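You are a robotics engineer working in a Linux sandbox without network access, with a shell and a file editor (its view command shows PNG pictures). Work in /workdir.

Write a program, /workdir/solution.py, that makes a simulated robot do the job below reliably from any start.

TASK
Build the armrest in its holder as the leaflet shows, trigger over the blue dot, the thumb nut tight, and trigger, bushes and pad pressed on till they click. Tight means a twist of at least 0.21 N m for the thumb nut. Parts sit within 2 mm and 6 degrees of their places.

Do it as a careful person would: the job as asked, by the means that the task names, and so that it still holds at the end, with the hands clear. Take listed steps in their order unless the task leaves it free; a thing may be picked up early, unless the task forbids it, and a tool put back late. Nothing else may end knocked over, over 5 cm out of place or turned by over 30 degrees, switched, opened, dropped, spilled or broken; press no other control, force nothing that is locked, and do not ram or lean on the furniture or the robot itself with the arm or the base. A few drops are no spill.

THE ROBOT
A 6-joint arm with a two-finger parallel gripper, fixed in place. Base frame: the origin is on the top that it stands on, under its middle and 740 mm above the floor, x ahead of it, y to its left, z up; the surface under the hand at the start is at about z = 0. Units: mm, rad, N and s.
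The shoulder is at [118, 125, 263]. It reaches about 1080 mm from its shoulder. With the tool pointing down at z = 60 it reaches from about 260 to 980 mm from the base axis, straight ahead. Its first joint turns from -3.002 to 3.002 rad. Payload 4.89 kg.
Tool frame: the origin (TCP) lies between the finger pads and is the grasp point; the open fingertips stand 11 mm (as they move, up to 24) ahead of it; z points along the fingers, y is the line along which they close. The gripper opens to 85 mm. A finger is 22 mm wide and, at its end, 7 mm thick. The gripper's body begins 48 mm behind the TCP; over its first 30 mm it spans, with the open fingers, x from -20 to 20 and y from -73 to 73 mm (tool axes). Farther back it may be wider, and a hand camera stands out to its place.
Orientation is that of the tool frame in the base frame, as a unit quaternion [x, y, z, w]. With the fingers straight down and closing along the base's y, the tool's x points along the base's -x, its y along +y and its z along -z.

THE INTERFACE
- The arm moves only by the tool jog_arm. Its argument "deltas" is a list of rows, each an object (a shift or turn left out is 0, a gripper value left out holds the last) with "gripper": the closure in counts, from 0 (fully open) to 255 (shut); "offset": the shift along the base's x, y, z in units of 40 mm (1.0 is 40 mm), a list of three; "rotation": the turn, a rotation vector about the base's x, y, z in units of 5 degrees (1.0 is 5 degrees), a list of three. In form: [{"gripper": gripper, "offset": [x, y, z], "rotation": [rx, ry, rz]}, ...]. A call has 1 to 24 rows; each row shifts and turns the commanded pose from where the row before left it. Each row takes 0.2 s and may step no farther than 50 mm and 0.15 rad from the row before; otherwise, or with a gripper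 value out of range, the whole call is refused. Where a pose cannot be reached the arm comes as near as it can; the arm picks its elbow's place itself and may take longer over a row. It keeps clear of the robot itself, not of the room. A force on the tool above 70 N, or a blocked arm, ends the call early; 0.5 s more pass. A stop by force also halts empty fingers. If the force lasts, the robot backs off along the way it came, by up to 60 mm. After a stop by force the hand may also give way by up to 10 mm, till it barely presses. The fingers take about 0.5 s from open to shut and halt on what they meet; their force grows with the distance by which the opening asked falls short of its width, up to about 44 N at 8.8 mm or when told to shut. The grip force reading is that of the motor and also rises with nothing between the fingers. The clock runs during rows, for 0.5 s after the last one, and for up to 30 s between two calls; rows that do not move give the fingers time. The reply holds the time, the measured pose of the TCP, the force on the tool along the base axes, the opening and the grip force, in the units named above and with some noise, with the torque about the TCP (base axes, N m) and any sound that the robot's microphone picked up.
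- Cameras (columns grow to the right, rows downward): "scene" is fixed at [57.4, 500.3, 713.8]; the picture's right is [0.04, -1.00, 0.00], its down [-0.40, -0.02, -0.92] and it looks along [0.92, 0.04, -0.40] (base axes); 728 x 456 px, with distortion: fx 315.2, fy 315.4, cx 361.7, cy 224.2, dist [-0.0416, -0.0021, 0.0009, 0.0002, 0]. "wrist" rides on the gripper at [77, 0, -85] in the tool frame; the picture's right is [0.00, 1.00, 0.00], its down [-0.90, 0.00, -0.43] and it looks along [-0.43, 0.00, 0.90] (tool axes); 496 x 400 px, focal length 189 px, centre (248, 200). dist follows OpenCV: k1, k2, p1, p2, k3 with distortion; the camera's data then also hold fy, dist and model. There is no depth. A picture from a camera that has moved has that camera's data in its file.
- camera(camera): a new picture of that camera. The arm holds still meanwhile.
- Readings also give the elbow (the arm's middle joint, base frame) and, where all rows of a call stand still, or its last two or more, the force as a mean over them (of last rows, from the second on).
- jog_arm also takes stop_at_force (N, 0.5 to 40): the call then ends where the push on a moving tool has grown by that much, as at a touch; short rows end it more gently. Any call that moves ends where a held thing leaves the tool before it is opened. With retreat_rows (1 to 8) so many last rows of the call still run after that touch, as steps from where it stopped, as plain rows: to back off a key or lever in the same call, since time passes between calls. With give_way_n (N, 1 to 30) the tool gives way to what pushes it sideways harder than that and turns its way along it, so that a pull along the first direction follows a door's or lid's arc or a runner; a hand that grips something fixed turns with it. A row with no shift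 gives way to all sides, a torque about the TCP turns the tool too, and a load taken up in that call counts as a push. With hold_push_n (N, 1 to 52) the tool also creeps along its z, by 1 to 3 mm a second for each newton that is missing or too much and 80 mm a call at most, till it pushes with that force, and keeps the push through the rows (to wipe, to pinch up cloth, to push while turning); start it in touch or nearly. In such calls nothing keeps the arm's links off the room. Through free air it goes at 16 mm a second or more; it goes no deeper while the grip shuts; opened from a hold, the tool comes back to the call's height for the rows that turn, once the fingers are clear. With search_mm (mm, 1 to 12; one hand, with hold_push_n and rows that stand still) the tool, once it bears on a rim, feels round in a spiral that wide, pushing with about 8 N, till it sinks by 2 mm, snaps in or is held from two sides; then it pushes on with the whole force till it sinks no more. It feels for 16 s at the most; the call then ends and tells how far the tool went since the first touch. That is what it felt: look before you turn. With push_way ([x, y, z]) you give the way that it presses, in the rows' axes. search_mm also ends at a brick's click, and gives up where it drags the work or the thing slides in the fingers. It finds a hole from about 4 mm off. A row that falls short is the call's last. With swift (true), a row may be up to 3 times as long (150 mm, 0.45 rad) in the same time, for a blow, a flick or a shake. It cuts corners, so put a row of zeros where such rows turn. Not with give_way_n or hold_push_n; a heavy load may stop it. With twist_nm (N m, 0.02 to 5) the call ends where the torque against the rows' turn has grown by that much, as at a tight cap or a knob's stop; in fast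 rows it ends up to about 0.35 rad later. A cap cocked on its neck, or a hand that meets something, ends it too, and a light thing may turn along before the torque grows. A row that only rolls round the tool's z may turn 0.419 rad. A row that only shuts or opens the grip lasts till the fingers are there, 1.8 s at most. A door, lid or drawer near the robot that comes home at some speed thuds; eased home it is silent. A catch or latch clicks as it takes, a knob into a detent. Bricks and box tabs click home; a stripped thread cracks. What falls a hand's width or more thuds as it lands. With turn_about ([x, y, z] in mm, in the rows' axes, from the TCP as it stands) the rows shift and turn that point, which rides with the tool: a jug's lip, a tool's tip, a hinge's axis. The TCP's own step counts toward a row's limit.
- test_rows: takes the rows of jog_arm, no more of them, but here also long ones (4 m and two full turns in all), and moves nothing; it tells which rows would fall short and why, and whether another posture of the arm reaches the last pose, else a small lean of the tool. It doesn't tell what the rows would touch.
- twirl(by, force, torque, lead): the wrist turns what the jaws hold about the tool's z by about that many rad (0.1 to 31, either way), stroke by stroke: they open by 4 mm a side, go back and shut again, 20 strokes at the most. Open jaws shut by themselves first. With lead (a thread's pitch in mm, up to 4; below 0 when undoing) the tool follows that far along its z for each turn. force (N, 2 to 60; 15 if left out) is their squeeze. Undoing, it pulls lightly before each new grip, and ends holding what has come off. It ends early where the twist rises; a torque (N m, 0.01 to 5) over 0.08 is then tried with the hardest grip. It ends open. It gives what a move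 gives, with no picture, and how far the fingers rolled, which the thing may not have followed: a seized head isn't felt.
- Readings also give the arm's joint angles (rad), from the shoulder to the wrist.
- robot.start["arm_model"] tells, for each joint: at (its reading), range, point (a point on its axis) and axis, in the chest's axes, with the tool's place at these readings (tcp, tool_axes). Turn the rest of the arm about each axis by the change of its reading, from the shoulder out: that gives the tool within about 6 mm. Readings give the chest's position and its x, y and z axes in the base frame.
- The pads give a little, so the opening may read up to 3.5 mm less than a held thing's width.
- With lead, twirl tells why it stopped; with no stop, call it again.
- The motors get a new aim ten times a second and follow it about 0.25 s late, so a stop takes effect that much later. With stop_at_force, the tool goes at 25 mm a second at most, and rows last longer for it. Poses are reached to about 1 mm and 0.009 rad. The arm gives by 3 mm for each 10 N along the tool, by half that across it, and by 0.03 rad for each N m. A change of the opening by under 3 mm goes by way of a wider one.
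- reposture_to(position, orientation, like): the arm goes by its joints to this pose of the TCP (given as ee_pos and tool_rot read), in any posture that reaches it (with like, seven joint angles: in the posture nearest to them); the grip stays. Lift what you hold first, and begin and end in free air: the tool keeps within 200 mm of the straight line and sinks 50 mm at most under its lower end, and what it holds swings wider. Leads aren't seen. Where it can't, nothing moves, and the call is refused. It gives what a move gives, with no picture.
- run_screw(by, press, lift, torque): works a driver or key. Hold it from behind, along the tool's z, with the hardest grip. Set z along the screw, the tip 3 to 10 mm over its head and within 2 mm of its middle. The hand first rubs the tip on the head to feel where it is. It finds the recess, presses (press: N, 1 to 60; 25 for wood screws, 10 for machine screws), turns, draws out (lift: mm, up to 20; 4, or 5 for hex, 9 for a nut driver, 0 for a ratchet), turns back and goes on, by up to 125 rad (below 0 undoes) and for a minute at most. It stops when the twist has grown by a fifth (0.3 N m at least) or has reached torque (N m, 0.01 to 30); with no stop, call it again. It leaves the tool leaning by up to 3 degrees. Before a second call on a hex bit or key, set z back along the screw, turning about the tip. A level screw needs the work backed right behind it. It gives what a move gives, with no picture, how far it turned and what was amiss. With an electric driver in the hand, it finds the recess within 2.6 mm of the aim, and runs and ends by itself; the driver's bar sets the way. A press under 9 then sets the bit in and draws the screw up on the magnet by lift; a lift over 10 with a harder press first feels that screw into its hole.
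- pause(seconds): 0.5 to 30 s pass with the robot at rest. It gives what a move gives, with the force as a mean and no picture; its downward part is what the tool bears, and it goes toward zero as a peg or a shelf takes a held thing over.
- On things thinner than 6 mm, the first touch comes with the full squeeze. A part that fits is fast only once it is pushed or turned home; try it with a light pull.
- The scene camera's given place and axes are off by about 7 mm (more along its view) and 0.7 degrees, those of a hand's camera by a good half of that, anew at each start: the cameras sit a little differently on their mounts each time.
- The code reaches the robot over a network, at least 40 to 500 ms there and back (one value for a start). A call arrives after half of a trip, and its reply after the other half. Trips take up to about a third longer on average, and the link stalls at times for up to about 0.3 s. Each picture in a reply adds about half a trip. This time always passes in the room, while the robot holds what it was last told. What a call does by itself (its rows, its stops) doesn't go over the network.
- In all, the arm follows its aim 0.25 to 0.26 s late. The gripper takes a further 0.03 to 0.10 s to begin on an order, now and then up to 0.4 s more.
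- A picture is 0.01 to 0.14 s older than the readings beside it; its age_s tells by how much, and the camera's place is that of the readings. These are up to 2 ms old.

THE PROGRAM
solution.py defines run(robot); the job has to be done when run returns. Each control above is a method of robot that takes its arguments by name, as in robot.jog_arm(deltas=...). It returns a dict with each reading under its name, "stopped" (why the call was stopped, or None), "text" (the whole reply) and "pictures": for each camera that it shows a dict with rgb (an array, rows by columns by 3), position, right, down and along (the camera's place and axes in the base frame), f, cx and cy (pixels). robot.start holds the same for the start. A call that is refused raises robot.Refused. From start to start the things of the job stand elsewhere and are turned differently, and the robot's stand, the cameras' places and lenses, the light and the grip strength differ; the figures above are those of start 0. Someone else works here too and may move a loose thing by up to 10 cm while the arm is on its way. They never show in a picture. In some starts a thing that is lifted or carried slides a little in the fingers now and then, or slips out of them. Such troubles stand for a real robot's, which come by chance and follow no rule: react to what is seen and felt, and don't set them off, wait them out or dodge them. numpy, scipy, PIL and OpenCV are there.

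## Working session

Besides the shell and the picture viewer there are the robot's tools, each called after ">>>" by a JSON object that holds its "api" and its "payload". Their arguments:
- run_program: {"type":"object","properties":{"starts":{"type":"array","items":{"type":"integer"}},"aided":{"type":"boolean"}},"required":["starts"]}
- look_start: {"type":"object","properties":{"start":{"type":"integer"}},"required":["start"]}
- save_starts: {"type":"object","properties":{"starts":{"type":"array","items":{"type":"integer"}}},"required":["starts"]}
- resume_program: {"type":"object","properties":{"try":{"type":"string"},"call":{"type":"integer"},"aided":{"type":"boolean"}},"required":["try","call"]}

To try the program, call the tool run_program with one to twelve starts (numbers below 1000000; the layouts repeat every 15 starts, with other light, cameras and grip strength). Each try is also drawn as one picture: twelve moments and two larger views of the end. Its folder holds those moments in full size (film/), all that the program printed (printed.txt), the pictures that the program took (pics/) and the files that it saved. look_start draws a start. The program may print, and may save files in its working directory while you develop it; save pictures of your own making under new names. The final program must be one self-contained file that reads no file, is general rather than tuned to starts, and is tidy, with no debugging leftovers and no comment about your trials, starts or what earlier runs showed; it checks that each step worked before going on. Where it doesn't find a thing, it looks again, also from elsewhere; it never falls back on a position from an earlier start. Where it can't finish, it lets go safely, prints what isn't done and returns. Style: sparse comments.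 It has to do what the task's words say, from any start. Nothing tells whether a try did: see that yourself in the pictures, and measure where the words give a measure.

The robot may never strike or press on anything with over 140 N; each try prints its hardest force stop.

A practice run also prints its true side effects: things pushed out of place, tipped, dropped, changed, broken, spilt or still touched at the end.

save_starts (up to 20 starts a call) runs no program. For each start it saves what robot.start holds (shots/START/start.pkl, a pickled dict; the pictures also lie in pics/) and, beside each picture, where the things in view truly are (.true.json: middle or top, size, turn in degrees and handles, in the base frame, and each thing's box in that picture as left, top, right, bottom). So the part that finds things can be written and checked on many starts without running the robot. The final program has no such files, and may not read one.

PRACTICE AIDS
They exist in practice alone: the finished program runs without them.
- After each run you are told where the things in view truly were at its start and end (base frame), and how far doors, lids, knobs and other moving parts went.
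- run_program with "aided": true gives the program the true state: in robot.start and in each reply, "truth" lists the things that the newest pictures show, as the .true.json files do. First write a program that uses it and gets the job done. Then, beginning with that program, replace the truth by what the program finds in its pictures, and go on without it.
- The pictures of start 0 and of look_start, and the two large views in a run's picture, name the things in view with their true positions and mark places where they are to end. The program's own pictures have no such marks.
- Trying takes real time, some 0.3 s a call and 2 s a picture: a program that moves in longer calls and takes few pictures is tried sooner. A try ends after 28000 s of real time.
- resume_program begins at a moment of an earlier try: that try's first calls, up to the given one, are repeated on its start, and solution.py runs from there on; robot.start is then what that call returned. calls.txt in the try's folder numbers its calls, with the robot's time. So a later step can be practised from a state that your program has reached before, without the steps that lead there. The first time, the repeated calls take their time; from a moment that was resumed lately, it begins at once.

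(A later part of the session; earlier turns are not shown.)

```bash
cd /workdir; cat src/e_find.py src/f_plan.py
```

```text
# ---------------------------------------------------------------- finding things

def seen_at(view, image, points):
    """A picture's values where it shows these points, and whether it shows them."""
    pixels = view.project(points)
    shown = view.shows(pixels)
    at = np.where(shown[..., None], pixels + 0.5, 0).astype(int)
    return image[at[..., 1], at[..., 0]], shown


class Table:
    """The rectangle of the green table top, as far as the pictures show it."""

    def __init__(self, views):
        x, y = np.meshgrid(np.arange(-600, 1800, 8.0), np.arange(-1500, 1500, 8.0))
        points, votes = np.dstack([x, y, 0 * x]), np.zeros(x.shape)
        for view in views:
            solid = ndimage.binary_opening(view.green, np.ones((5, 5)))
            values, shown = seen_at(view, solid, points)
            votes += shown * (values - 0.45)
        green = ndimage.binary_opening(votes > 0, iterations=2)
        labels, count = ndimage.label(ndimage.binary_closing(green, iterations=3))
        sizes = np.bincount(labels[green], minlength=count + 1)[1:]
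        if not count or sizes.max() < 500:
            raise Setback("the table is not in sight")
        keep = np.isin(labels, 1 + np.flatnonzero(sizes > 0.15 * sizes.max()))
        centre, size, angle = cv2.minAreaRect(points[keep][:, :2].astype(np.float32))
        self.pose, self.half = pose([*centre, 0], turn(Z * angle * DEG)), np.array(size) / 2

    def inset(self, points):
        """How far inside the table's outline each point lies."""
        return (self.half - np.abs(apply(inverse(self.pose), points)[..., :2])).min(-1)

    def grid(self, spacing):
        xs, ys = (np.arange(-int(h / spacing), int(h / spacing) + 1) * spacing for h in self.half)
        return apply(self.pose, at_height(np.array(list(itertools.product(xs, ys))), 0))

    def walls(self, views):
        """Planes beyond those edges of the table where no floor shows and the robot does not stand."""
        planes = []
        for axis, side in itertools.product((0, 1), (1, -1)):
            out, along = side * self.pose[:3, axis], self.pose[:3, 1 - axis]
            edge = self.pose[:3, 3] + out * self.half[axis]
            strip = np.array([edge + out * d + along * t * self.half[1 - axis]
                              for d in (90, 130, 170) for t in np.linspace(-0.9, 0.9, 30)])
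            dim = np.concatenate([values[shown] for values, shown in (seen_at(v, v.dim, strip) for v in views)])
            floor = len(dim) > 20 and dim.mean() > 0.4
            if not floor and (edge - SHOULDER) @ out > 200:
                planes.append([*-out, edge @ out + 15])
        return np.array(planes).reshape(-1, 4)


# Things whose outline and colour don't tell which way round they stand.
TWO_WAY = [HOLDER, PARTS_BOARD, SLEEVE_BOARD]

# How far a pixel of each of COLOURS speaks for a thing of some material.
LIKENESS = {
    "wood": [-1, 1, 0, 0.5, 0, 0, 0, -0.2, -0.2],
    "brass": [-0.4, -0.15, 1, -0.6, -0.6, -0.1, -0.2, -0.1, 0],
    "orange": [-1, -0.5, -1, 1, -1, -0.3, -0.5, -1, -1],
    "blue": [-1, -1, -1, -1, 1, -0.3, -0.5, -0.3, -1],
    "black": [-1, -1, -1, -1, -0.5, 1, 1, -0.2, -1],
    "steel": [-1, -0.7, -0.3, -0.3, -0.3, -0.2, 0.3, 1, 0.7],
    "white": [-1, -0.7, -1, -1, -1, -1, -1, 0.2, 1],
    "tin": [-1, -1, -1, -1, 1, 0, 0.3, 1, 1],
    "paper": [-1, -0.5, 0, 0, 0, 0.5, 0.8, 1, 1],
}


def silhouette(view, thing):
    mask = np.zeros(view.hand.shape, np.uint8)
    for solid in thing.shape.solids:
        corners = apply(thing.pose, solid.corners)
        between = (corners[:, None] + np.linspace(0, 1, 9)[:, None, None, None] * (corners - corners[:, None]))
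        points = between.reshape(-1, 3) if solid.radius > 100 else corners
        points = points[(points - view.eye) @ view.camera[:3, 2] > 20]
        if len(points):
            cv2.fillConvexPoly(mask, cv2.convexHull(np.round(view.project(points)).astype(np.int32)), 1)
    return cv2.dilate(mask, np.ones((3, 3), np.uint8)) > 0


def off_table(view, table):
    """The pixels whose rays miss the table."""
    u, v = np.meshgrid(*(np.arange(0, n, 4) + 1.5 - c for n, c in zip(view.size, view.centre)))
    rays = np.dstack([u, v, np.full(u.shape, view.f)]) @ view.camera[:3, :3].T
    ground = view.eye + rays * view.eye[2] / np.maximum(-rays[..., 2:], 1e-3)
    return np.kron(table.inset(ground) < 22, np.ones((4, 4), bool))[:view.size[1], :view.size[0]]


class Evidence:
    """What some pictures say for a thing of one colour, leaving out the given pixels."""

    def __init__(self, colour, views, masks):
        self.layers = []
        for view, mask in zip(views, masks):
            values = np.array(LIKENESS[colour], np.float32)[view.colours]
            values = cv2.GaussianBlur(np.where(mask, np.minimum(values, 0) * (view.colours == 0), values), (0, 0), 0.7)
            shown = (view.hand == 0).astype(np.float32)
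            lens = np.array([[view.f, 0, view.centre[0]], [0, view.f, view.centre[1]], [0, 0, 1]])
            self.layers.append((lens @ inverse(view.camera)[:3], cv2.merge([values * shown, shown])))

    def at(self, points):
        """A value from -1 to 1 for each point, with near pictures counting most."""
        count = points.size // 3
        flat = np.resize(points.astype(np.float32), (count // 256 + 1, 256, 3))
        total = np.zeros(flat.shape[:2] + (2,), np.float32)
        for matrix, image in self.layers:
            u, v, depth = cv2.split(cv2.transform(flat, matrix))
            scale = 1 / np.maximum(depth, 20)
            share = np.minimum(1.5, 300 * scale) * (depth > 20)
            total += cv2.remap(image, u * scale, v * scale, cv2.INTER_LINEAR) * cv2.merge([share, share])
        return (total[..., 0] / (total[..., 1] + 0.4)).ravel()[:count].reshape(points.shape[:-1])


class Probe:
    """Points of a thing that must show its colour, and for some kinds points round it that must not."""

    def __init__(self, kind, T, count=45):
        thing = Thing(kind, T)
        low, high = thing.corners.min(0), thing.corners.max(0)
        steps = np.clip(np.sqrt(count * (high - low)[:2] / (high - low)[1::-1]).round(), 3, 20).astype(int)
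        places = np.array(list(itertools.product(*[a + (b - a) * (np.arange(n) + 0.5) / n
                                                   for a, b, n in zip(low, high, steps)])))
        places = places + 0.7 * (places - (low + high)[:2] / 2) / steps
        bottom, top = thing.span(places)
        hit = top > bottom
        mirrors = kind.colour in ("steel", "wood", "paper")
        shares = [1.0] if mirrors else [0.2, 0.5] if kind is PLUNGER else [0.15, 1.0]
        inside = apply(inverse(T), np.vstack([np.column_stack([places[hit], (1 - k) * bottom[hit] + k * top[hit]])
                                              for k in shares]))
        around = np.zeros((0, 3))
        if kind in (RING, WASHER):
            inside = inside[norm(inside[:, :2]) > 4.5]
            around = at_height(circle(kind.shape.high[0] + 5, count=12), kind.shape.middle[2])
        if kind is LEAFLET:
            around = np.array([[x, -108, 0] for x in range(-200, 201, 40)]
                              + [[x, y, 1.7 * (y + 96)] for x in (-225, 225) for y in (-96, -85, -74, -63)])
        share = 0.7 if len(around) else 1.0
        self.points = np.vstack([inside, around])
        self.weights = np.r_[np.full(len(inside), share / len(inside)), np.full(len(around), share - 1) / len(around)]

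    def score(self, evidence, places, R):
        return evidence.at(places[:, None] + self.points @ np.swapaxes(R, -1, -2)) @ self.weights


def floors(room, kind, spots):
    """The spots at each height at which a thing of this kind might lie."""
    if kind not in PARTS:
        return spots
    tops = np.max([0 * spots[:, 2]] + [thing.span(spots)[1] for thing in room.things if thing.built_in], 0)
    on_armrest = (spots + tops[:, None] * Z)[tops > 0]
    return np.concatenate([spots + Z * lift for lift in (0, BOARD_TOP, PEG_TOP)] + [on_armrest])


def rough_poses(kind, evidence, room, centre, radius):
    """Poses from a lattice that suit the colours best, as (score, pose, probe)."""
    found, table = [], room.table
    for rest in kind.rests:
        probe, extent = Probe(kind, rest), np.ptp(apply(rest, kind.shape.corners), axis=0)
        spots = table.grid(np.clip(0.25 * extent[:2].min(), 4, 30))
        near = (norm(spots[:, :2] - centre[:2]) < radius) & ((norm(spots) < 1300) | (kind not in PARTS))
        spots = floors(room, kind, spots[near])
        lying = apply(rest, probe.points)
        values = evidence.at(spots + Z * np.median(lying[norm(lying[:, :2]) < 0.4 * extent[:2].max(), 2]))
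        if kind in (RING, WASHER):
            spots = spots[values > -0.6]
            values = probe.score(evidence, spots + rest[:3, 3], rest[:3, :3])
        best = np.argsort(-values)[:250 if extent.max() < 60 else 500]
        spots = spots[best[values[best] > -0.1]]
        upright = abs(rest[2, 2]) > 0.99
        half = (kind.symmetry == 2 or kind in TWO_WAY) and upright or kind.reversible and abs(rest[2, 2]) < 0.01
        yaws = range(0, 180 if half else 360, 10 if extent.max() > 60 else 30) if kind.symmetry or not upright else [0]
        for yaw in yaws if len(spots) else []:
            T = pose(R=table.pose[:3, :3] @ turn(Z * yaw * DEG)) @ rest
            scores = probe.score(evidence, spots + T[:3, 3], T[:3, :3])
            if kind is LEAFLET:
                scores -= table.inset(spots[:, None] + apply(T, kind.shape.corners)).min(1) < -30
            found += [(scores[k], shifted(T, spots[k]), probe) for k in np.argsort(-scores)[:25]]
    return sorted(found, key=lambda entry: -entry[0])


def polish(kind, T, probe, evidence):
    """Nudges a pose to where the colours fit best. Only low parts are taken to tilt."""
    rng, middle, extent = np.random.default_rng(0), probe.points.mean(0), np.ptp(apply(T, kind.shape.corners), axis=0)
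    reach, loose = np.clip(0.1 * kind.shape.radius, 2, 14), kind in PARTS
    tilt = 8 * DEG * (loose and extent[2] < 1.4 * extent[:2].min())
    mean, sigma, centre = np.zeros(6), np.array([reach, reach, 4 * loose, tilt, tilt, 7 * DEG]), apply(T, middle)
    for _ in range(7):
        steps = mean + sigma * rng.standard_normal((90, 6))
        turns = Rotation.from_rotvec(steps[:, 3:]).as_matrix() @ T[:3, :3]
        scores = probe.score(evidence, centre + steps[:, :3] - turns @ middle, turns)
        elite = steps[np.argsort(0.05 * norm(steps[:, 3:5]) - scores)[:12]]
        mean, sigma = elite.mean(0), 0.3 * sigma + 0.8 * elite.std(0)
    return shifted(turned(T, mean[3:], centre), mean[:3])


def best_views(views, thing, count):
    worth = [view.shows(view.project(thing.corners)).mean() / norm(view.eye - thing.middle) for view in views]
    return [views[k] for k in np.argsort(worth)[::-1][:count] if worth[k] > 0]


def reaches_for(thing, views):
    """How far to look for edges in each round of a fit, in pixels."""
    scale = np.mean([view.f / norm(view.eye - thing.middle) for view in views] or [0])
    first = np.clip(scale * (40 if thing.kind is LEAFLET else 10 if thing.shape.radius > 80 else 4), 3, 12)
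    return tuple(np.round(2 * np.geomspace(first, 2, 3 + (first > 5))) / 2)


class Finder:
    """Searches some pictures for one thing after another."""

    def __init__(self, views, room, ignore=()):
        self.views, self.room, self.known = views, room, []
        self.beyond = [off_table(view, room.table) for view in views]
        self.taken = [np.zeros_like(mask) for mask in self.beyond]
        self.boards = [np.zeros_like(mask) for mask in self.beyond]
        self.evidence = functools.lru_cache(1)(self.gather)
        for thing in [room.stand] + room.things:
            if thing not in ignore:
                self.explain(thing)

    def explain(self, thing):
        """Marks the pixels that a known thing accounts for."""
        self.known.append(thing)
        alike = (np.array(LIKENESS[thing.kind.colour]) > 0) | (thing.kind in BYSTANDERS + [STAND])
        for view, mask in zip(self.views, self.boards if thing.kind in BOARDS else self.taken):
            mask |= silhouette(view, thing) & alike[view.colours]
        self.evidence.cache_clear()

    def gather(self, colour):
        grey = colour in ("black", "steel", "white", "tin")
        return Evidence(colour, self.views, [taken | beyond & grey | board & (colour == "wood") for taken, beyond, board
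                                             in zip(self.taken, self.beyond, self.boards)])

    def unlikely(self, thing):
        """A penalty for a thing that floats, or is sunk into something."""
        points = apply(thing.pose, thing.shape.points)
        gap = np.min([points[:, 2]] + [other.distance(points) for other in self.known])
        return np.clip(0.03 * (abs(gap) - 4), 0, 0.3) * (thing.kind in PARTS)

    def judge(self, kind, T):
        """Fits a thing to the edges, from a first guess, and returns it with its merit."""
        thing = Thing(kind, T)
        near = best_views(self.views, thing, 6)
        reaches = reaches_for(thing, near)
        if kind in PARTS:
            support = fit_lying(thing, near, reaches, self.known)
        else:
            fit([thing], near, reaches, LEVEL, self.known)
            support = edge_support(thing, near, self.known)
        if kind in SLABS and support > 0.25:
            over = Thing(kind, thing.pose @ turned(np.eye(4), X * np.pi, kind.shape.solids[0].middle))
            support = max(support, fit_lying(over, near, reaches[-2:], self.known))
            likeliest(thing, [thing.pose, over.pose], near, self.known)
        T = thing.pose
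        colour = Probe(kind, T).score(self.evidence(kind.colour), T[None, :3, 3], T[:3, :3])[0]
        if kind is WASHER and any(other.kind in (PLATE, HOLDER) and other.distance(thing.corners).min() < 3
                                  for other in self.known):
            colour = max(colour, 0.5)
        return thing, 0.5 * colour + support + 0.08 * (thing.up[2] > 0.9) - self.unlikely(thing)

    def search(self, kind, centre=np.zeros(3), radius=np.inf, tries=6):
        """The thing of this kind that the pictures bear out best, if any, and its merit."""
        evidence = self.evidence(kind.colour)
        rough = rough_poses(kind, evidence, self.room, centre, radius)
        found, tried = [(None, 0.0)], []
        for score, T, probe in rough:
            middle = apply(T, kind.shape.middle)
            if len(tried) >= tries or score < rough[0][0] - 0.45:
                break
            if any(norm(middle - other) < 0.5 * kind.shape.radius and angle_between(T[2, :3], R[2]) < 0.3
                   and (kind.symmetry == 0 or angle_between(T[0, :3], R[0]) < 0.6) for other, R in tried):
                continue
            tried.append((middle, T[:3, :3]))
            T = polish(kind, T, probe, evidence)
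            found += [self.judge(kind, guess) for guess in ([T, T @ HALF_TURN] if kind in TWO_WAY else [T])]
        return max(found, key=lambda entry: entry[1])


# ---------------------------------------------------------------- planning paths and views

def spread(poses, points):
    """The points as they stand at each of the poses."""
    return points @ np.swapaxes(poses[..., :3, :3], -1, -2) + poses[..., None, :3, 3]


def skin(shape, spacing=7.0):
    """Points all over a shape."""
    points = [shape.points[::max(1, len(shape.points) // 120)]]
    for solid in shape.solids:
        low, high = solid.corners.min(0), solid.corners.max(0)
        grid = np.array(list(itertools.product(*[np.linspace(a + 0.01, b - 0.01, 2 + int((b - a) / spacing))
                                                 for a, b in zip(low, high)])))
        points.append(grid[(solid.distance(grid) <= 0) & (solid.distance(grid) > -spacing / 2)])
    return np.vstack(points)


SKINS = {kind: skin(kind.shape) for kind in PARTS}
SLIDE, HOVER = 12.0, 25.0


def backed(tools, distance):
    return tools @ pose(-Z * distance)


def line_distance(points, a, b):
    t = np.clip(np.sum((points - a) * (b - a), -1) / np.sum((b - a) ** 2, -1), 0, 1)
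    return norm(points - a - t[..., None] * (b - a))


def clear_of_itself(tools, q, width):
    """Whether the hand and the forearm keep as far from the robot's own body as it demands."""
    elbow, end, corner, _ = np.moveaxis(arm_chain(q)[1], -2, 0)[:, :, None]
    centres, radii, _ = hand_balls(width)
    some = (radii > 10) | (np.arange(len(radii)) % 7 == 0)
    hand, radii, on_camera = spread(tools, centres[some]), radii[some], centres[some, 0] > 50
    arm, thickness = (balls[..., 3:15, :] if balls.ndim > 1 else balls[3:15] for balls in arm_balls(q))
    foot, (plate, pole) = SHOULDER * [1, 1, 0.4], STAND.shape.solids
    spare = [line_distance(arm, foot, SHOULDER) - thickness - 113,
             line_distance(hand, foot, SHOULDER) - radii - 98,
             line_distance(hand, SHOULDER + corner - end, elbow + corner - end) - radii - np.where(on_camera, 88, 98),
             (line_distance(hand, elbow, end) - radii - 92)[:, on_camera],
             plate.distance(hand) - radii - 12, plate.distance(arm) - thickness - 27,
             pole.distance(arm) - thickness - 20]
    return np.hstack(spare).min(1) > 0


class Room:
    """Everything that the robot knows to be around it."""

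    def __init__(self):
        self.stand = Thing(STAND, np.eye(4))
        self.things = []
        self.walls = np.zeros((0, 4))
        self.table = None
        self.unknown_below = 0.0

    def all(self, kind):
        return [thing for thing in self.things if thing.kind is kind]

    def one(self, kind):
        return next(iter(self.all(kind)), None)

    def loose(self, kinds=PARTS):
        return [thing for thing in self.things if thing.kind in kinds and not thing.built_in]

    def changed(self, without=(), adding=()):
        room = copy.copy(self)
        room.things = [thing for thing in self.things if thing not in without] + list(adding)
        return room

    def gaps(self, points, radii, ignore=(), within=25.0):
        """For balls in the base frame, each one's gap to the table, the walls and the things."""
        flat, radii = points.reshape(-1, 3), np.broadcast_to(radii, points.shape[:-1]).ravel()
        reach = within + radii.max()
        distance = np.minimum(flat[:, 2] - self.unknown_below, reach)
        for wall in self.walls:
            distance = np.minimum(distance, flat @ wall[:3] + wall[3])
        low, high = flat.min(0) - reach, flat.max(0) + reach
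        for thing in self.things + [self.stand]:
            corners = thing.corners
            if thing not in ignore and (corners.max(0) > low).all() and (corners.min(0) < high).all():
                margin = 8.0 if thing.kind in BYSTANDERS else 0.0
                distance = np.minimum(distance, thing.distance(flat, reach + margin) - margin)
        return np.minimum(distance - radii, within).reshape(points.shape[:-1])

    def hand_gap(self, tools, width, ignore=(), within=25.0):
        """The least gap of the hand and arm at each tool pose; far below zero where out of reach."""
        q = joints_for(tools)
        result = np.full(len(tools), -100.0)
        ok = allowed(q)
        ok[ok] = clear_of_itself(tools[ok], q[ok], width)
        if ok.any():
            centres, radii, _ = hand_balls(width)
            big = radii > 10
            result[ok] = np.minimum.reduce([
                self.gaps(spread(tools[ok], centres[~big]), radii[~big], ignore, within).min(1),
                self.gaps(spread(tools[ok], centres[big]), radii[big], ignore, within + 3).min(1) - 3,
                self.gaps(*arm_balls(q[ok]), ignore, within + 5).min(1) - 5])
        return result

    def gap(self, tools, width, load=None, within=25.0):
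        """The same with a held part, given as (thing, its pose in the tool frame), which may slide down."""
        if load is None:
            return self.hand_gap(tools, width, (), within)
        thing, held = load
        points = spread(tools @ held, SKINS[thing.kind])
        part = self.gaps(np.hstack([points, points - SLIDE * Z]), 0.0, [thing], within).min(1)
        return np.minimum(part, self.hand_gap(tools, width, [thing], within))


def joint_line(a, b):
    """Tool poses on the straight line between two sets of joint angles, a row apart."""
    tools = arm_chain(a + np.linspace(0, 1, 12)[:, None] * (b - a))[0]
    swing = max(norm(turn_of(q[:3, :3] @ p[:3, :3].T)) for p, q in zip(tools, tools[1:]))
    count = int(np.ceil(11 * max(norm(np.diff(tools[:, :3, 3], axis=0)).max() / 44, swing / 0.135, 0.01)))
    return arm_chain(a + np.linspace(0, 1, 3 * count + 1)[1:, None] * (b - a))[0]


def raised(tool, height):
    """Joint angles that put the tool at this height, drawn in toward the base as far as needed."""
    inward = -unit((tool[:3, 3] - SHOULDER) * [1, 1, 0])
    for back in (0, 15, 40, 80, 140, -30, -80):
        q = joints_for(shifted(tool, Z * max(0, height - tool[2, 3]) + inward * back))
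        if allowed(q):
            return q
    return None


def side_steps(room, tool, width, load):
    """If something overhangs the hand at this pose, the best places beside it from which it can rise."""
    above = np.array([shifted(tool, Z * z) for z in range(0, 170, 12)])
    above = above[allowed(joints_for(above))]
    if len(above) < 3 or room.gap(above[2:], width, load).min() > 7:
        return []
    found = []
    for around, length in itertools.product(range(0, 360, 45), (25, 60, 110)):
        step = turn(Z * around * DEG) @ X * length
        way = np.array([shifted(tool, t * step) for t in (0.25, 0.5, 0.75)] + list(shifted(above, step)))
        found.append((room.gap(way, width, load, 14.0).min() - length / 40, shifted(tool, step)))
    return [place for _, place in sorted(found, key=lambda entry: -entry[0])[:2]]


def routes_between(start, goal, outs, backs):
    """Lists of joint angles to pass through, the simplest first. Outs and backs are poses near the ends."""
    yield []
    high = max(start[2, 3], goal[2, 3])
    for out, back in itertools.product(outs, backs):
        before, after = [joints_for(out)] * (out is not start), [joints_for(back)] * (back is not goal)
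        for height in [high, high + 30, high + 70, max(high + 110, 250), 330, 420]:
            first, last = raised(out, height), raised(back, height)
            ways = [[first], [last], [first, last]]
            if first is not None and last is not None:
                ways += [[first, np.r_[first[:5], last[5]], last], [first, np.r_[last[:5], first[5]], last]]
            for way in ways:
                if all(q is not None and allowed(q) for q in before + way + after):
                    yield before + way + after


def plan_path(room, start, goal, width, load=None):
    """Tool poses that lead from start to goal clear of everything, or None."""
    a, b = joints_for(start), joints_for(goal)
    if not allowed(b) or np.isnan(a).any():
        return None
    ends = np.minimum(room.gap(np.array([start, goal]), width, load), 14) - 1.5
    outs, backs = (side_steps(room, end, width, load) + [end, backed(end, 90)] for end in (start, goal))
    for margin in (14.0, 6.0, 2.0):
        for route in routes_between(start, goal, outs, backs):
            stops = [a] + route + [b]
            legs = [joint_line(p, q) for p, q in zip(stops, stops[1:]) if p is a or norm(p - q) > 1e-4]
            tools = np.concatenate(legs)
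            need = np.minimum(ends[0] + margin / 70 * norm(tools[:, :3, 3] - start[:3, 3]),
                              ends[1] + margin / 70 * norm(tools[:, :3, 3] - goal[:3, 3])).clip(None, margin)
            if all((room.gap(tools[k::3], width, load, 16.0) >= need[k::3]).all() for k in (1, 0, 2)):
                return [tool for leg in legs for tool in [*leg[2::3], leg[-1]]][:-1]
    return None


def camera_at(eye, target, upward, lift=0.0):
    """The tool pose that aims the camera at a point, which then shows above the picture's middle."""
    along = unit(target - eye)
    right = unit(np.cross(along, upward))
    axes = turn(-right * lift) @ np.column_stack([right, np.cross(along, right), along])
    return pose(eye, axes) @ inverse(CAMERA_MOUNT)


def plan_views(room, tool, target, distance, count, width=WIDE, taken=()):
    """Tool poses for pictures of a point from well-spread directions, in the order to take them."""
    tools, rays, costs = [], [], []
    for height, around, extra in itertools.product((80, 62, 48, 35), range(0, 360, 30), (0, 45, 110, 200)):
        out = turn(Z * around * DEG) @ X
        ray = np.cos(height * DEG) * out + np.sin(height * DEG) * Z
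        for roll in (0, 70, -70):
            tools.append(camera_at(target + ray * (distance + extra), target, turn(Z * roll * DEG) @ out, 8 * DEG))
            rays.append(ray)
            costs.append(extra / 60 + abs(height - 62) / 50 + abs(roll) / 300)
    tools, rays, costs = np.array(tools), np.array(rays), np.array(costs)
    ok = np.flatnonzero(allowed(joints_for(tools)))
    ok = ok[room.hand_gap(tools[ok], width, within=14.0) > 12] if len(ok) else ok
    tools, rays, costs = tools[ok], rays[ok], costs[ok]
    sight = target + rays[:, None] * np.arange(20, 150, 8.0)[:, None]
    for thing in room.things if len(ok) else []:
        if thing.distance(target[None])[0] > 6:
            costs += 2.0 * (thing.distance(sight.reshape(-1, 3), 10.0).reshape(len(rays), -1).min(1) < 6)
    chosen, taken, q, joints = [], list(taken), joints_for(tool), joints_for(tools)
    for _ in range(count if len(ok) else 0):
        apart = np.min([angle_between(rays, ray) for ray in taken] + [np.full(len(rays), 50 * DEG)], 0)
        best = np.argmin(costs + 0.25 * np.abs(joints - q).max(1) - apart / (12 * DEG))
        chosen.append(tools[best])
        taken.append(rays[best])
        q = joints[best]
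    return chosen


def plan_survey(room, tool, points, height, farthest, count, width, inset=-50.0):
    """Tool poses for up to so many pictures that between them show each point from several sides."""
    lattice = room.table.grid(110.0)
    tools = []
    for place, pitch, roll in itertools.product(lattice, (-20, 10, 40), range(-150, 151, 60)):
        heading = turn(Z * np.arctan2(place[1], place[0] - SHOULDER[0]))
        R = heading @ turn(-Y * pitch * DEG) @ turn(Z * roll * DEG) @ DOWN
        tools.append(pose(place + Z * height - R @ CAMERA_MOUNT[:3, 3], R))
    tools = np.array(tools)
    tools = tools[allowed(joints_for(tools))]
    tools = tools[(room.table.inset(backed(tools, HAND_LENGTH)[:, :3, 3]) > inset)
                  & (room.table.inset(tools[:, :3, 3]) > inset)]
    tools = tools[room.hand_gap(tools, width, within=16.0) > 15]
    cameras, joints = tools @ CAMERA_MOUNT, joints_for(tools)
    rays = points - cameras[:, None, :3, 3]
    x, y, z = np.moveaxis(rays @ cameras[:, :3, :3], -1, 0)
    worth = (np.abs(x) < 1.2 * z) * (y > -0.95 * z) * (y < 0.3 * z) * np.clip(3 - 3 * norm(rays) / farthest, 0, 1)
    rays, need, chosen, q = unit(rays), np.ones(len(points)), [], joints_for(tool)
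    for _ in range(count if len(tools) else 0):
        gain = worth @ need
        best = np.argmax(gain / (1 + 0.1 * np.abs(joints - q).max(1)))
        if gain[best] < 0.012 * len(points):
            break
        chosen.append(best)
        need, q = need * (1 - 0.7 * worth[best]), joints[best]
        alike = np.clip(1 - np.arccos(np.clip(np.sum(rays * rays[best], -1), -1, 1)) / (30 * DEG), 0, 1)
        worth = worth * (1 - alike * worth[best])
    ordered, q = [], joints_for(tool)
    while chosen:
        nearest = min(chosen, key=lambda k: np.abs((joints[k] - q) * [3, 3, 3, 1, 1, 1]).max())
        chosen.remove(nearest)
        ordered.append(tools[nearest])
        q = joints[nearest]
    return ordered
```

```bash
cd /workdir; cat src/g_grips.py
```

```text
# ---------------------------------------------------------------- planning grips

class Grip:
    """A way to hold a part. The fingers lean from straight down about their closing line, reach past the
    point by depth and may stand aside of it. An exact grip is good enough to build the part in."""

    def __init__(self, kind, point, closing, width, lean, depth, aside, cost, exact):
        approach = turn(closing * lean * DEG) @ (np.cross(closing, X) if closing[2] else -Z)
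        axes = np.column_stack([np.cross(closing, approach), closing, approach])
        self.pose = pose(point + approach * (depth - fingertip(width)) + aside * axes[:, 0], axes)
        self.kind, self.point, self.width, self.cost, self.exact = kind, np.array(point), width, cost, exact

    def clears(self, width, distances):
        centres, radii, _ = hand_balls(width)
        points = spread(np.array([backed(self.pose, distance) for distance in distances]), centres)
        return (self.kind.shape.distance(points.reshape(-1, 3)).reshape(points.shape[:2]) - radii).min() > 0.3

    def openings(self):
        """The openings with which the hand gets round the part itself, each with a cost."""
        options = [(min(WIDE, self.width + spare), cost) for spare, cost in [(18, 0), (11, 0.5), (6, 2)]]
        fits = self.clears(self.width + 2, [0])
        return [(width, cost) for width, cost in options if fits and self.clears(width, [0, 10, 22, 35])]

    def likeness(self, other):
        """A cost for being like a grip that has failed."""
        return (self.width == other.width) * (0.5 + (self.point == other.point).all()) + (self is other)

    def squared(self, held):
        """The part's pose in the tool frame once the fingers have centred it."""
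        point = apply(held, self.point)
        return shifted(turned(held, turn_of(turn_between(held[:3, :3] @ self.pose[:3, 1], Y)), point), -Y * point[1])


def grips_for(kind):
    """Points, depths and side steps come as {value: cost}."""

    def family(closing, width, points, depths, asides=None, limit=105, exact=-1, cost=0.0, least=0):
        leans = [lean for lean in range(-limit, limit + 1, 15) if abs(lean) >= least and lean > -180]
        options = itertools.product(points.items(), depths.items(), (asides or {0: 0}).items(), leans,
                                    (1, -1) if kind.symmetry == 1 else (1,))
        return [Grip(kind, [x, 0, z], side * closing, width, lean, depth, aside, cost + c1 + c2 + c3,
                     abs(lean) <= exact and abs(x) < 30 and not (aside and kind is NUT))
                for ((x, z), c1), (depth, c2), (aside, c3), lean, side in options]

    def along(xs, z, step):
        return {(x, z): abs(x) / step for x in xs}

    edge = {0: 0, -5.5: 1, 5.5: 1}
    if kind is COLUMN:
        return [grip for closing, width, cost in [(Y, 21, 0), (X, 46, 0.2)] for grip in
                family(closing, width, {(0, 105): 0}, {15: 0, 6: 1.5}, None, 90, 60, cost)
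                + family(closing, width, {(0, 85): 1, (0, 60): 1}, {6: 0, 2: 1}, None, 90, 60, cost)]
    if kind is SLEEVE:
        grips = family(Y, 44, along([-28, 0, 25, 50], 80, 40), {10: 0, 3: 1.5}, None, 180, 45)
        for closing, width in [(Y, 35), (X, 59)]:
            grips += family(closing, width, {(0, 25): 1, (0, 45): 0}, {8: 0, 0: 1}, None, 180, cost=3)
        for a in range(0, 180, 15):
            grips += family(turn(Z * a * DEG) @ Y, 8, {(0, 102): 0}, {6: 0}, None, 90, cost=4)
        return grips
    if kind is TRIGGER:
        return (family(Y, 24, {(0, 39): 0}, {3.5: 0, 1: 1.5}, edge, 180, 15)
                + family(X, 18, {(0, 39): 0}, {3.5: 0, 1: 1.5}, edge, 180, 15, 0.3)
                + family(Y, 16, {(0, 18): 0}, {3: 0, 0: 1}, edge, 180, cost=2)
                + family(X, 12, {(0, 18): 0}, {3: 0, 0: 1}, edge, 180, cost=2))
    if kind is PLUNGER:
        return family(Y, 12, {(0, 8): 0}, {3.5: 0, 1.5: 1.5}, {0: 0, -4: 0.7, 4: 0.7, -7.5: 1.5, 7.5: 1.5}, 105, 105)
    if kind is RING:
        return family(Y, 36, {(0, 2): 0}, {9: 0, 3.5: 1, 1.2: 2.5, -1: 4}, edge, 45, 30)
    if kind is WASHER:
        return family(Y, 24, {(0, 1.25): 0}, {7: 0, 3: 1, 0.7: 2.5, -1.5: 4}, edge, 45, 30)
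    if kind is NUT:
        return family(Y, 28, {(0, 6): 0}, {3.5: 0, 1: 1, -1.5: 2.5}, edge, 90, 0)
    if kind is BUSH:
        return family(Y, 30, {(0, 8): 0}, {4: 0, 1: 1, -2: 2.5}, edge, 90, 15)
    if kind is PLATE:
        points = along([0, -15, 15, -35, 35, -55, 55], 3.5, 40)
        grips = family(Y, 44, points, {2.5: 0, -0.5: 1.5, -3.5: 3}, None, 180, 30)
        for skew, width, depth in [(0, 44, 6), (-29, 42, 7), (29, 42, 7)]:
            grips += family(turn(X * skew * DEG) @ Y, width, points, {depth: 0}, None, 180, cost=skew ** 2 / 900, least=105)
        return grips + family(Z, 7, along([0, -20, 20], 3.5, 40), {-4: 0, -10: 1}, None, 180, cost=2)
    points = along([0, -25, 25, -50, 50, -75, 75], 14, 40)
    return (family(Y, 56, points, {9: 0, 3: 1, -3: 2.5}, None, 180, 15)
            + family(Z, 29, along([0, -40, 40], 14.5, 40), {0: 0, -10: 1}, None, 180, cost=2))


GRIPS = {kind: grips_for(kind) for kind in PARTS}
WEIGHTS = {COLUMN: 2.1, SLEEVE: 1.7, PLATE: 3.0, PAD: 1.5}


def discomfort(tools):
    """A cost for tool poses that lean or are near the ends of the arm's range; infinite beyond them."""
    q, lean = joints_for(tools), np.arccos(np.clip(-tools[..., 2, 2], -1, 1)) / (30 * DEG)
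    cost = 3 * np.maximum(0, 0.45 - q[..., 2]) + np.maximum(0, np.abs(q[..., 5]) - 2.2) + 0.15 * np.abs(q[..., 5])
    return np.where(allowed(q), cost + lean + 0.3 * lean ** 2, np.inf)


def over_table(grips, poses):
    """For each pose of a part and each grip: whether the hand stays above the table."""
    ups, which = np.unique(np.round(poses[:, 2], 3), axis=0, return_inverse=True)
    lowest = []
    for grip, spare in itertools.product(grips, (0, 6)):
        centres, radii, _ = hand_balls(grip.width + spare)
        lowest.append((ups[:, :3] @ apply(grip.pose, centres).T - radii - 3 * (radii > 10)).min(1) + ups[:, 3])
    return np.minimum(lowest[::2], lowest[1::2]).T[which.ravel()] > 0.3


def reach_costs(kind, grips, poses, rise=25.0):
    """For each pose of a part and each grip: the discomfort, and a cost for the weight's leverage."""
    costs, (i, k) = np.full((len(poses), len(grips)), np.inf), np.nonzero(over_table(grips, poses))
    tools = poses[i] @ np.array([grip.pose for grip in grips])[k]
    levers = (poses[i, :3, :3] @ (kind.shape.middle - np.array([grip.point for grip in grips]))[k, :, None])[..., 0]
    costs[i, k] = (np.maximum.reduce([discomfort(t) for t in (tools, shifted(tools, rise * Z), backed(tools, 35))])
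                   + WEIGHTS.get(kind, 0.2) * np.abs(np.sum(np.cross(levers, Z) * tools[:, :3, 1], -1)) / 40)
    return costs


def crowding_costs(room, thing, grip, poses, costs, rise):
    """Adds a cost for what stands round the hand at each pose of the part; gives the opening to use too."""
    tools, total, opening = poses @ grip.pose, np.full(len(poses), np.inf), np.zeros(len(poses))
    live = np.flatnonzero(np.isfinite(costs))
    for lift in (0, rise / 3, rise):
        if len(live):
            live = live[room.hand_gap(shifted(tools[live], lift * Z), grip.width, [thing], 2.0) > 0.3]
    for width, extra in grip.openings if len(live) else []:
        some = live[total[live] > costs[live] + extra + 0.5]
        for back in (0, 10, 22, 35):
            if len(some):
                some = some[room.hand_gap(backed(tools[some], back), width, [thing], 2.0) > 0.3]
        if len(some):
            cost = costs[some] + extra + 0.7 * (5 - room.hand_gap(shifted(tools[some], 5 * Z), width, [thing], 5.0))
            cost += 0.2 * (8 - room.hand_gap(shifted(tools[some], 45 * Z), width, [thing], 8.0).clip(0))
            better = cost < total[some]
            total[some[better]], opening[some[better]] = cost[better], width
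    return total, opening


Plan = collections.namedtuple("Plan", "cost grip start opening goal release")


def plan_move(room, thing, grips, goals, extra=0.0, rise=25.0):
    """The best way to take a part and bring it down at one of the goals, each with an extra cost; or None."""
    kind, T, goals = thing.kind, thing.pose, np.array(goals)
    if kind.symmetry == 0:
        T = T @ pose(R=turn(Z * np.arctan2(T[2, 1], T[2, 0])))
    starts = T @ kind.twins
    taking = reach_costs(kind, grips, starts)
    taking += [grip.cost + sum(map(grip.likeness, thing.grips_tried)) for grip in grips]
    giving = reach_costs(kind, grips, goals, rise) + np.reshape(extra, (-1, 1))
    bounds, best = taking.min(0) + giving.min(0), None
    for k in np.argsort(bounds):
        if not bounds[k] < (best.cost - 0.5 if best else np.inf):
            break
        take, openings = crowding_costs(room, thing, grips[k], starts, taking[:, k], 25.0)
        if take.min() + giving[:, k].min() < (best.cost if best else np.inf):
            give, releases = crowding_costs(room, thing, grips[k], goals, giving[:, k], rise)
            rolls = [np.nan_to_num(joints_for(poses @ grips[k].pose)[:, 5]) for poses in (starts, goals)]
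            total = take[:, None] + give + 0.1 * np.abs(rolls[0][:, None] - rolls[1])
            i, j = np.unravel_index(total.argmin(), total.shape)
            if total[i, j] < (best.cost if best else np.inf):
                best = Plan(total[i, j], grips[k], starts[i], openings[i], goals[j], releases[j])
    return best


def free_spots(room, thing, count=2):
    """Places on the table that are easy to reach and have room for a part and the hand round it."""
    spots = room.table.grid(30.0)
    clear = np.min([other.distance(spots + Z * z, 250.0) - 50 * (other.kind in (HOLDER, LEAFLET))
                    for other in room.things + [room.stand] if other is not thing for z in (8, 80)], 0)
    radius = thing.shape.radius
    cost = (((norm(spots) - 620) / 120) ** 2 + norm(spots - thing.middle) / 400 + np.maximum(0, radius + 15 - clear)
            + np.maximum(0, 120 + 0.3 * radius - clear) / 8 + np.maximum(0, radius + 70 - room.table.inset(spots)) / 8)
    found = []
    for _ in range(count):
        found.append(spots[cost.argmin()])
        cost[norm(spots - found[-1]) < 150] = np.inf
    return found


def resting_goals(room, thing, rests):
    """Poses in the open, with a cost for a drop and for a heading that is far from the holder's."""
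    goals = np.array([shifted(pose(R=turn(Z * yaw * DEG)) @ rest, spot + Z * lift) for lift in (0.5, 3.0)
                      for spot in free_spots(room, thing) for rest in rests for yaw in range(0, 360, 20)])
    askew = 1 - np.cos(thing.kind.symmetry * angle_between(goals[:, :3, 0], room.one(HOLDER).pose[:3, 0]))
    return goals, np.repeat([0.0, 1.5], len(goals) // 2) + 0.4 * askew


def halfway_goals(room, thing):
    """Poses on the way to upright, each with the cost of the moves that must follow. A flat part
    may also be stood on an edge, from which it tips onto its underside."""
    kind, grips = thing.kind, GRIPS[thing.kind]
    twins = kind.twins[::1 if kind.symmetry else 6]
    stances = list({tuple(np.round(T[2, :3], 2)): T for rest in kind.rests for T in rest @ twins}.values())
    for tilt in [Y * 25, Y * 40, Y * 55, Y * 70, X * 30, X * 45] if kind in SLABS else []:
        tipped = pose(R=turn(tilt * DEG))
        stances += list(shifted(tipped, -Z * apply(tipped, kind.shape.corners)[:, 2].min()) @ twins)
    goals, extra = resting_goals(room, thing, stances)
    up = np.abs(goals[:, 2, 2]) if kind.reversible else goals[:, 2, 2]
    onward = np.where(up > (0.2 if kind in SLABS else 0.99), np.arccos(up.clip(-1, 1)) / (15 * DEG), 50.0)
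    giving = reach_costs(kind, grips, goals)
    taking = functools.reduce(np.minimum, (reach_costs(kind, grips, goals @ twin) for twin in twins))
    for _ in range(2):
        finishing = (giving + (extra + onward)[:, None]).min(0) + [grip.cost if grip.openings else 50 for grip in grips]
        onward = np.minimum(onward, 4 + (taking + finishing).min(1))
    return goals, extra + onward + np.random.default_rng().random(len(goals))


def tipped_over(thing):
    """The pose in which a flat part ends that stands on an edge."""
    corners = thing.corners
    return turned(thing.pose, turn_of(turn_between(thing.up, Z)), corners[corners[:, 2].argmin()])


def plan_aside(room, thing):
    """A way to put a part down in the open: upright if that can be done, or else on the way there."""
    grips = GRIPS[thing.kind]
    return (plan_move(room, thing, grips, *resting_goals(room, thing, thing.kind.rests[:1]))
            or plan_move(room, thing, grips, *halfway_goals(room, thing)))


def plan_drag(room, thing):
    """Two tool poses between which the shut fingers hook a far part's top edge and draw it nearer; or None."""
    outward, points = (thing.middle - SHOULDER) * [1, 1, 0], apply(thing.pose, thing.shape.points)
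    if norm(outward) < 900:
        return None
    found = []
    for share, veer in itertools.product((-0.75, -0.5, 0, 0.5, 0.75), range(-45, 46, 15)):
        spot = apply(thing.pose, thing.shape.middle + share * thing.shape.high[0] * X)
        out = turn(Z * veer * DEG) @ unit(outward)
        side, near = np.cross(Z, out), points[norm(points - spot) < 70]
        front = points[np.abs((points - spot) @ side) < 12]
        stroke = 0
        while stroke < 120 and room.gaps(near - out * (stroke + 30) + 14 * Z, 0.0, [thing]).min() > 0:
            stroke += 30
        for lean, roll, bite in itertools.product((25, 35, 45, 55), range(0, 360, 90), (9, 5)) if stroke else []:
            R = turn(-side * lean * DEG) @ np.column_stack([-out, side, -Z])
            edge = front[np.argmin(front @ R[:, 0])]
            place = edge - side * ((edge - spot) @ side) - R[:, 0] * (7.5 if roll % 180 else 11)
            tool = pose(place + R[:, 2] * (bite - fingertip(0)), R @ turn(Z * roll * DEG))
            cost = discomfort(tool) + abs(veer) / 40 - stroke / 30 - 2 * abs(share) - bite / 4
            found.append((cost, tool, -out * stroke))
    for cost, tool, stroke in sorted(found, key=lambda entry: entry[0])[:150]:
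        way = np.array([shifted(tool, t * stroke) for t in np.linspace(0, 1, 8)] + [shifted(tool, 20 * Z)])
        if np.isfinite(cost) and room.hand_gap(way, 0.0, [thing]).min() > 2 and room.hand_gap(way[-1:], 0.0)[0] > 2:
            return shifted(way[0], -4 * Z), way[-2]
    return None


def plan_sweep(room, thing):
    """Two tool poses between which the shut fingers push a hemmed-in part toward more room; or None."""
    points, rng = apply(thing.pose, SKINS[thing.kind]), np.random.default_rng()
    leans = [np.zeros(3)] + [turn(Z * a * DEG) @ X * lean * DEG for a in range(0, 360, 45) for lean in (25, 50)]
    tall = [other for other in room.things if other is not thing and other.kind not in BOARDS]
    low, high = points[:, 2].min(), points[:, 2].max()
    starts, strokes, costs = [], [], []
    for heading in range(0, 360, 30):
        way, free = turn(Z * heading * DEG) @ X, 0
        while free < 60 and room.gaps(points + way * (free + 15) + 3 * Z, 0.0, [thing]).min() > -1:
            free += 15
        end = thing.middle + way * free
        roomy = min([other.distance(end[None] + Z * z, 100.0)[0] for other in tall for z in (0, 100)] + [100])
        back = ((points - thing.middle) @ way).min() - 14
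        for lean, roll, share in itertools.product(leans, range(0, 360, 90), (0.25, 0.6)) if free else []:
            R = turn(lean) @ turn(Z * (heading + roll) * DEG) @ DOWN
            tip = (thing.middle + way * back) * [1, 1, 0] + Z * (low + min(share * (high - low), 20 * share))
            starts.append(pose(tip + Z * norm(R[2, :2] * [11, 7.5]) - R[:, 2] * fingertip(0), R))
            strokes.append(way * (free + 6))
            costs.append(share - free / 15 - roomy / 15 + rng.random())
    if not starts or room.table.inset(thing.middle) < 100:
        return None
    for k in np.argsort(costs + discomfort(np.array(starts)))[:600]:
        way = np.array([shifted(starts[k], t * strokes[k]) for t in np.linspace(0, 1, 6)])
        if room.hand_gap(way, 0.0, [thing], 3.0).min() > 1.2 and room.hand_gap(
                np.array([shifted(way[0], z * Z) for z in (0, 10, 20)]), 0.0, (), 3.0).min() > 1.2:
            return way[0], way[-1]
    return None
```

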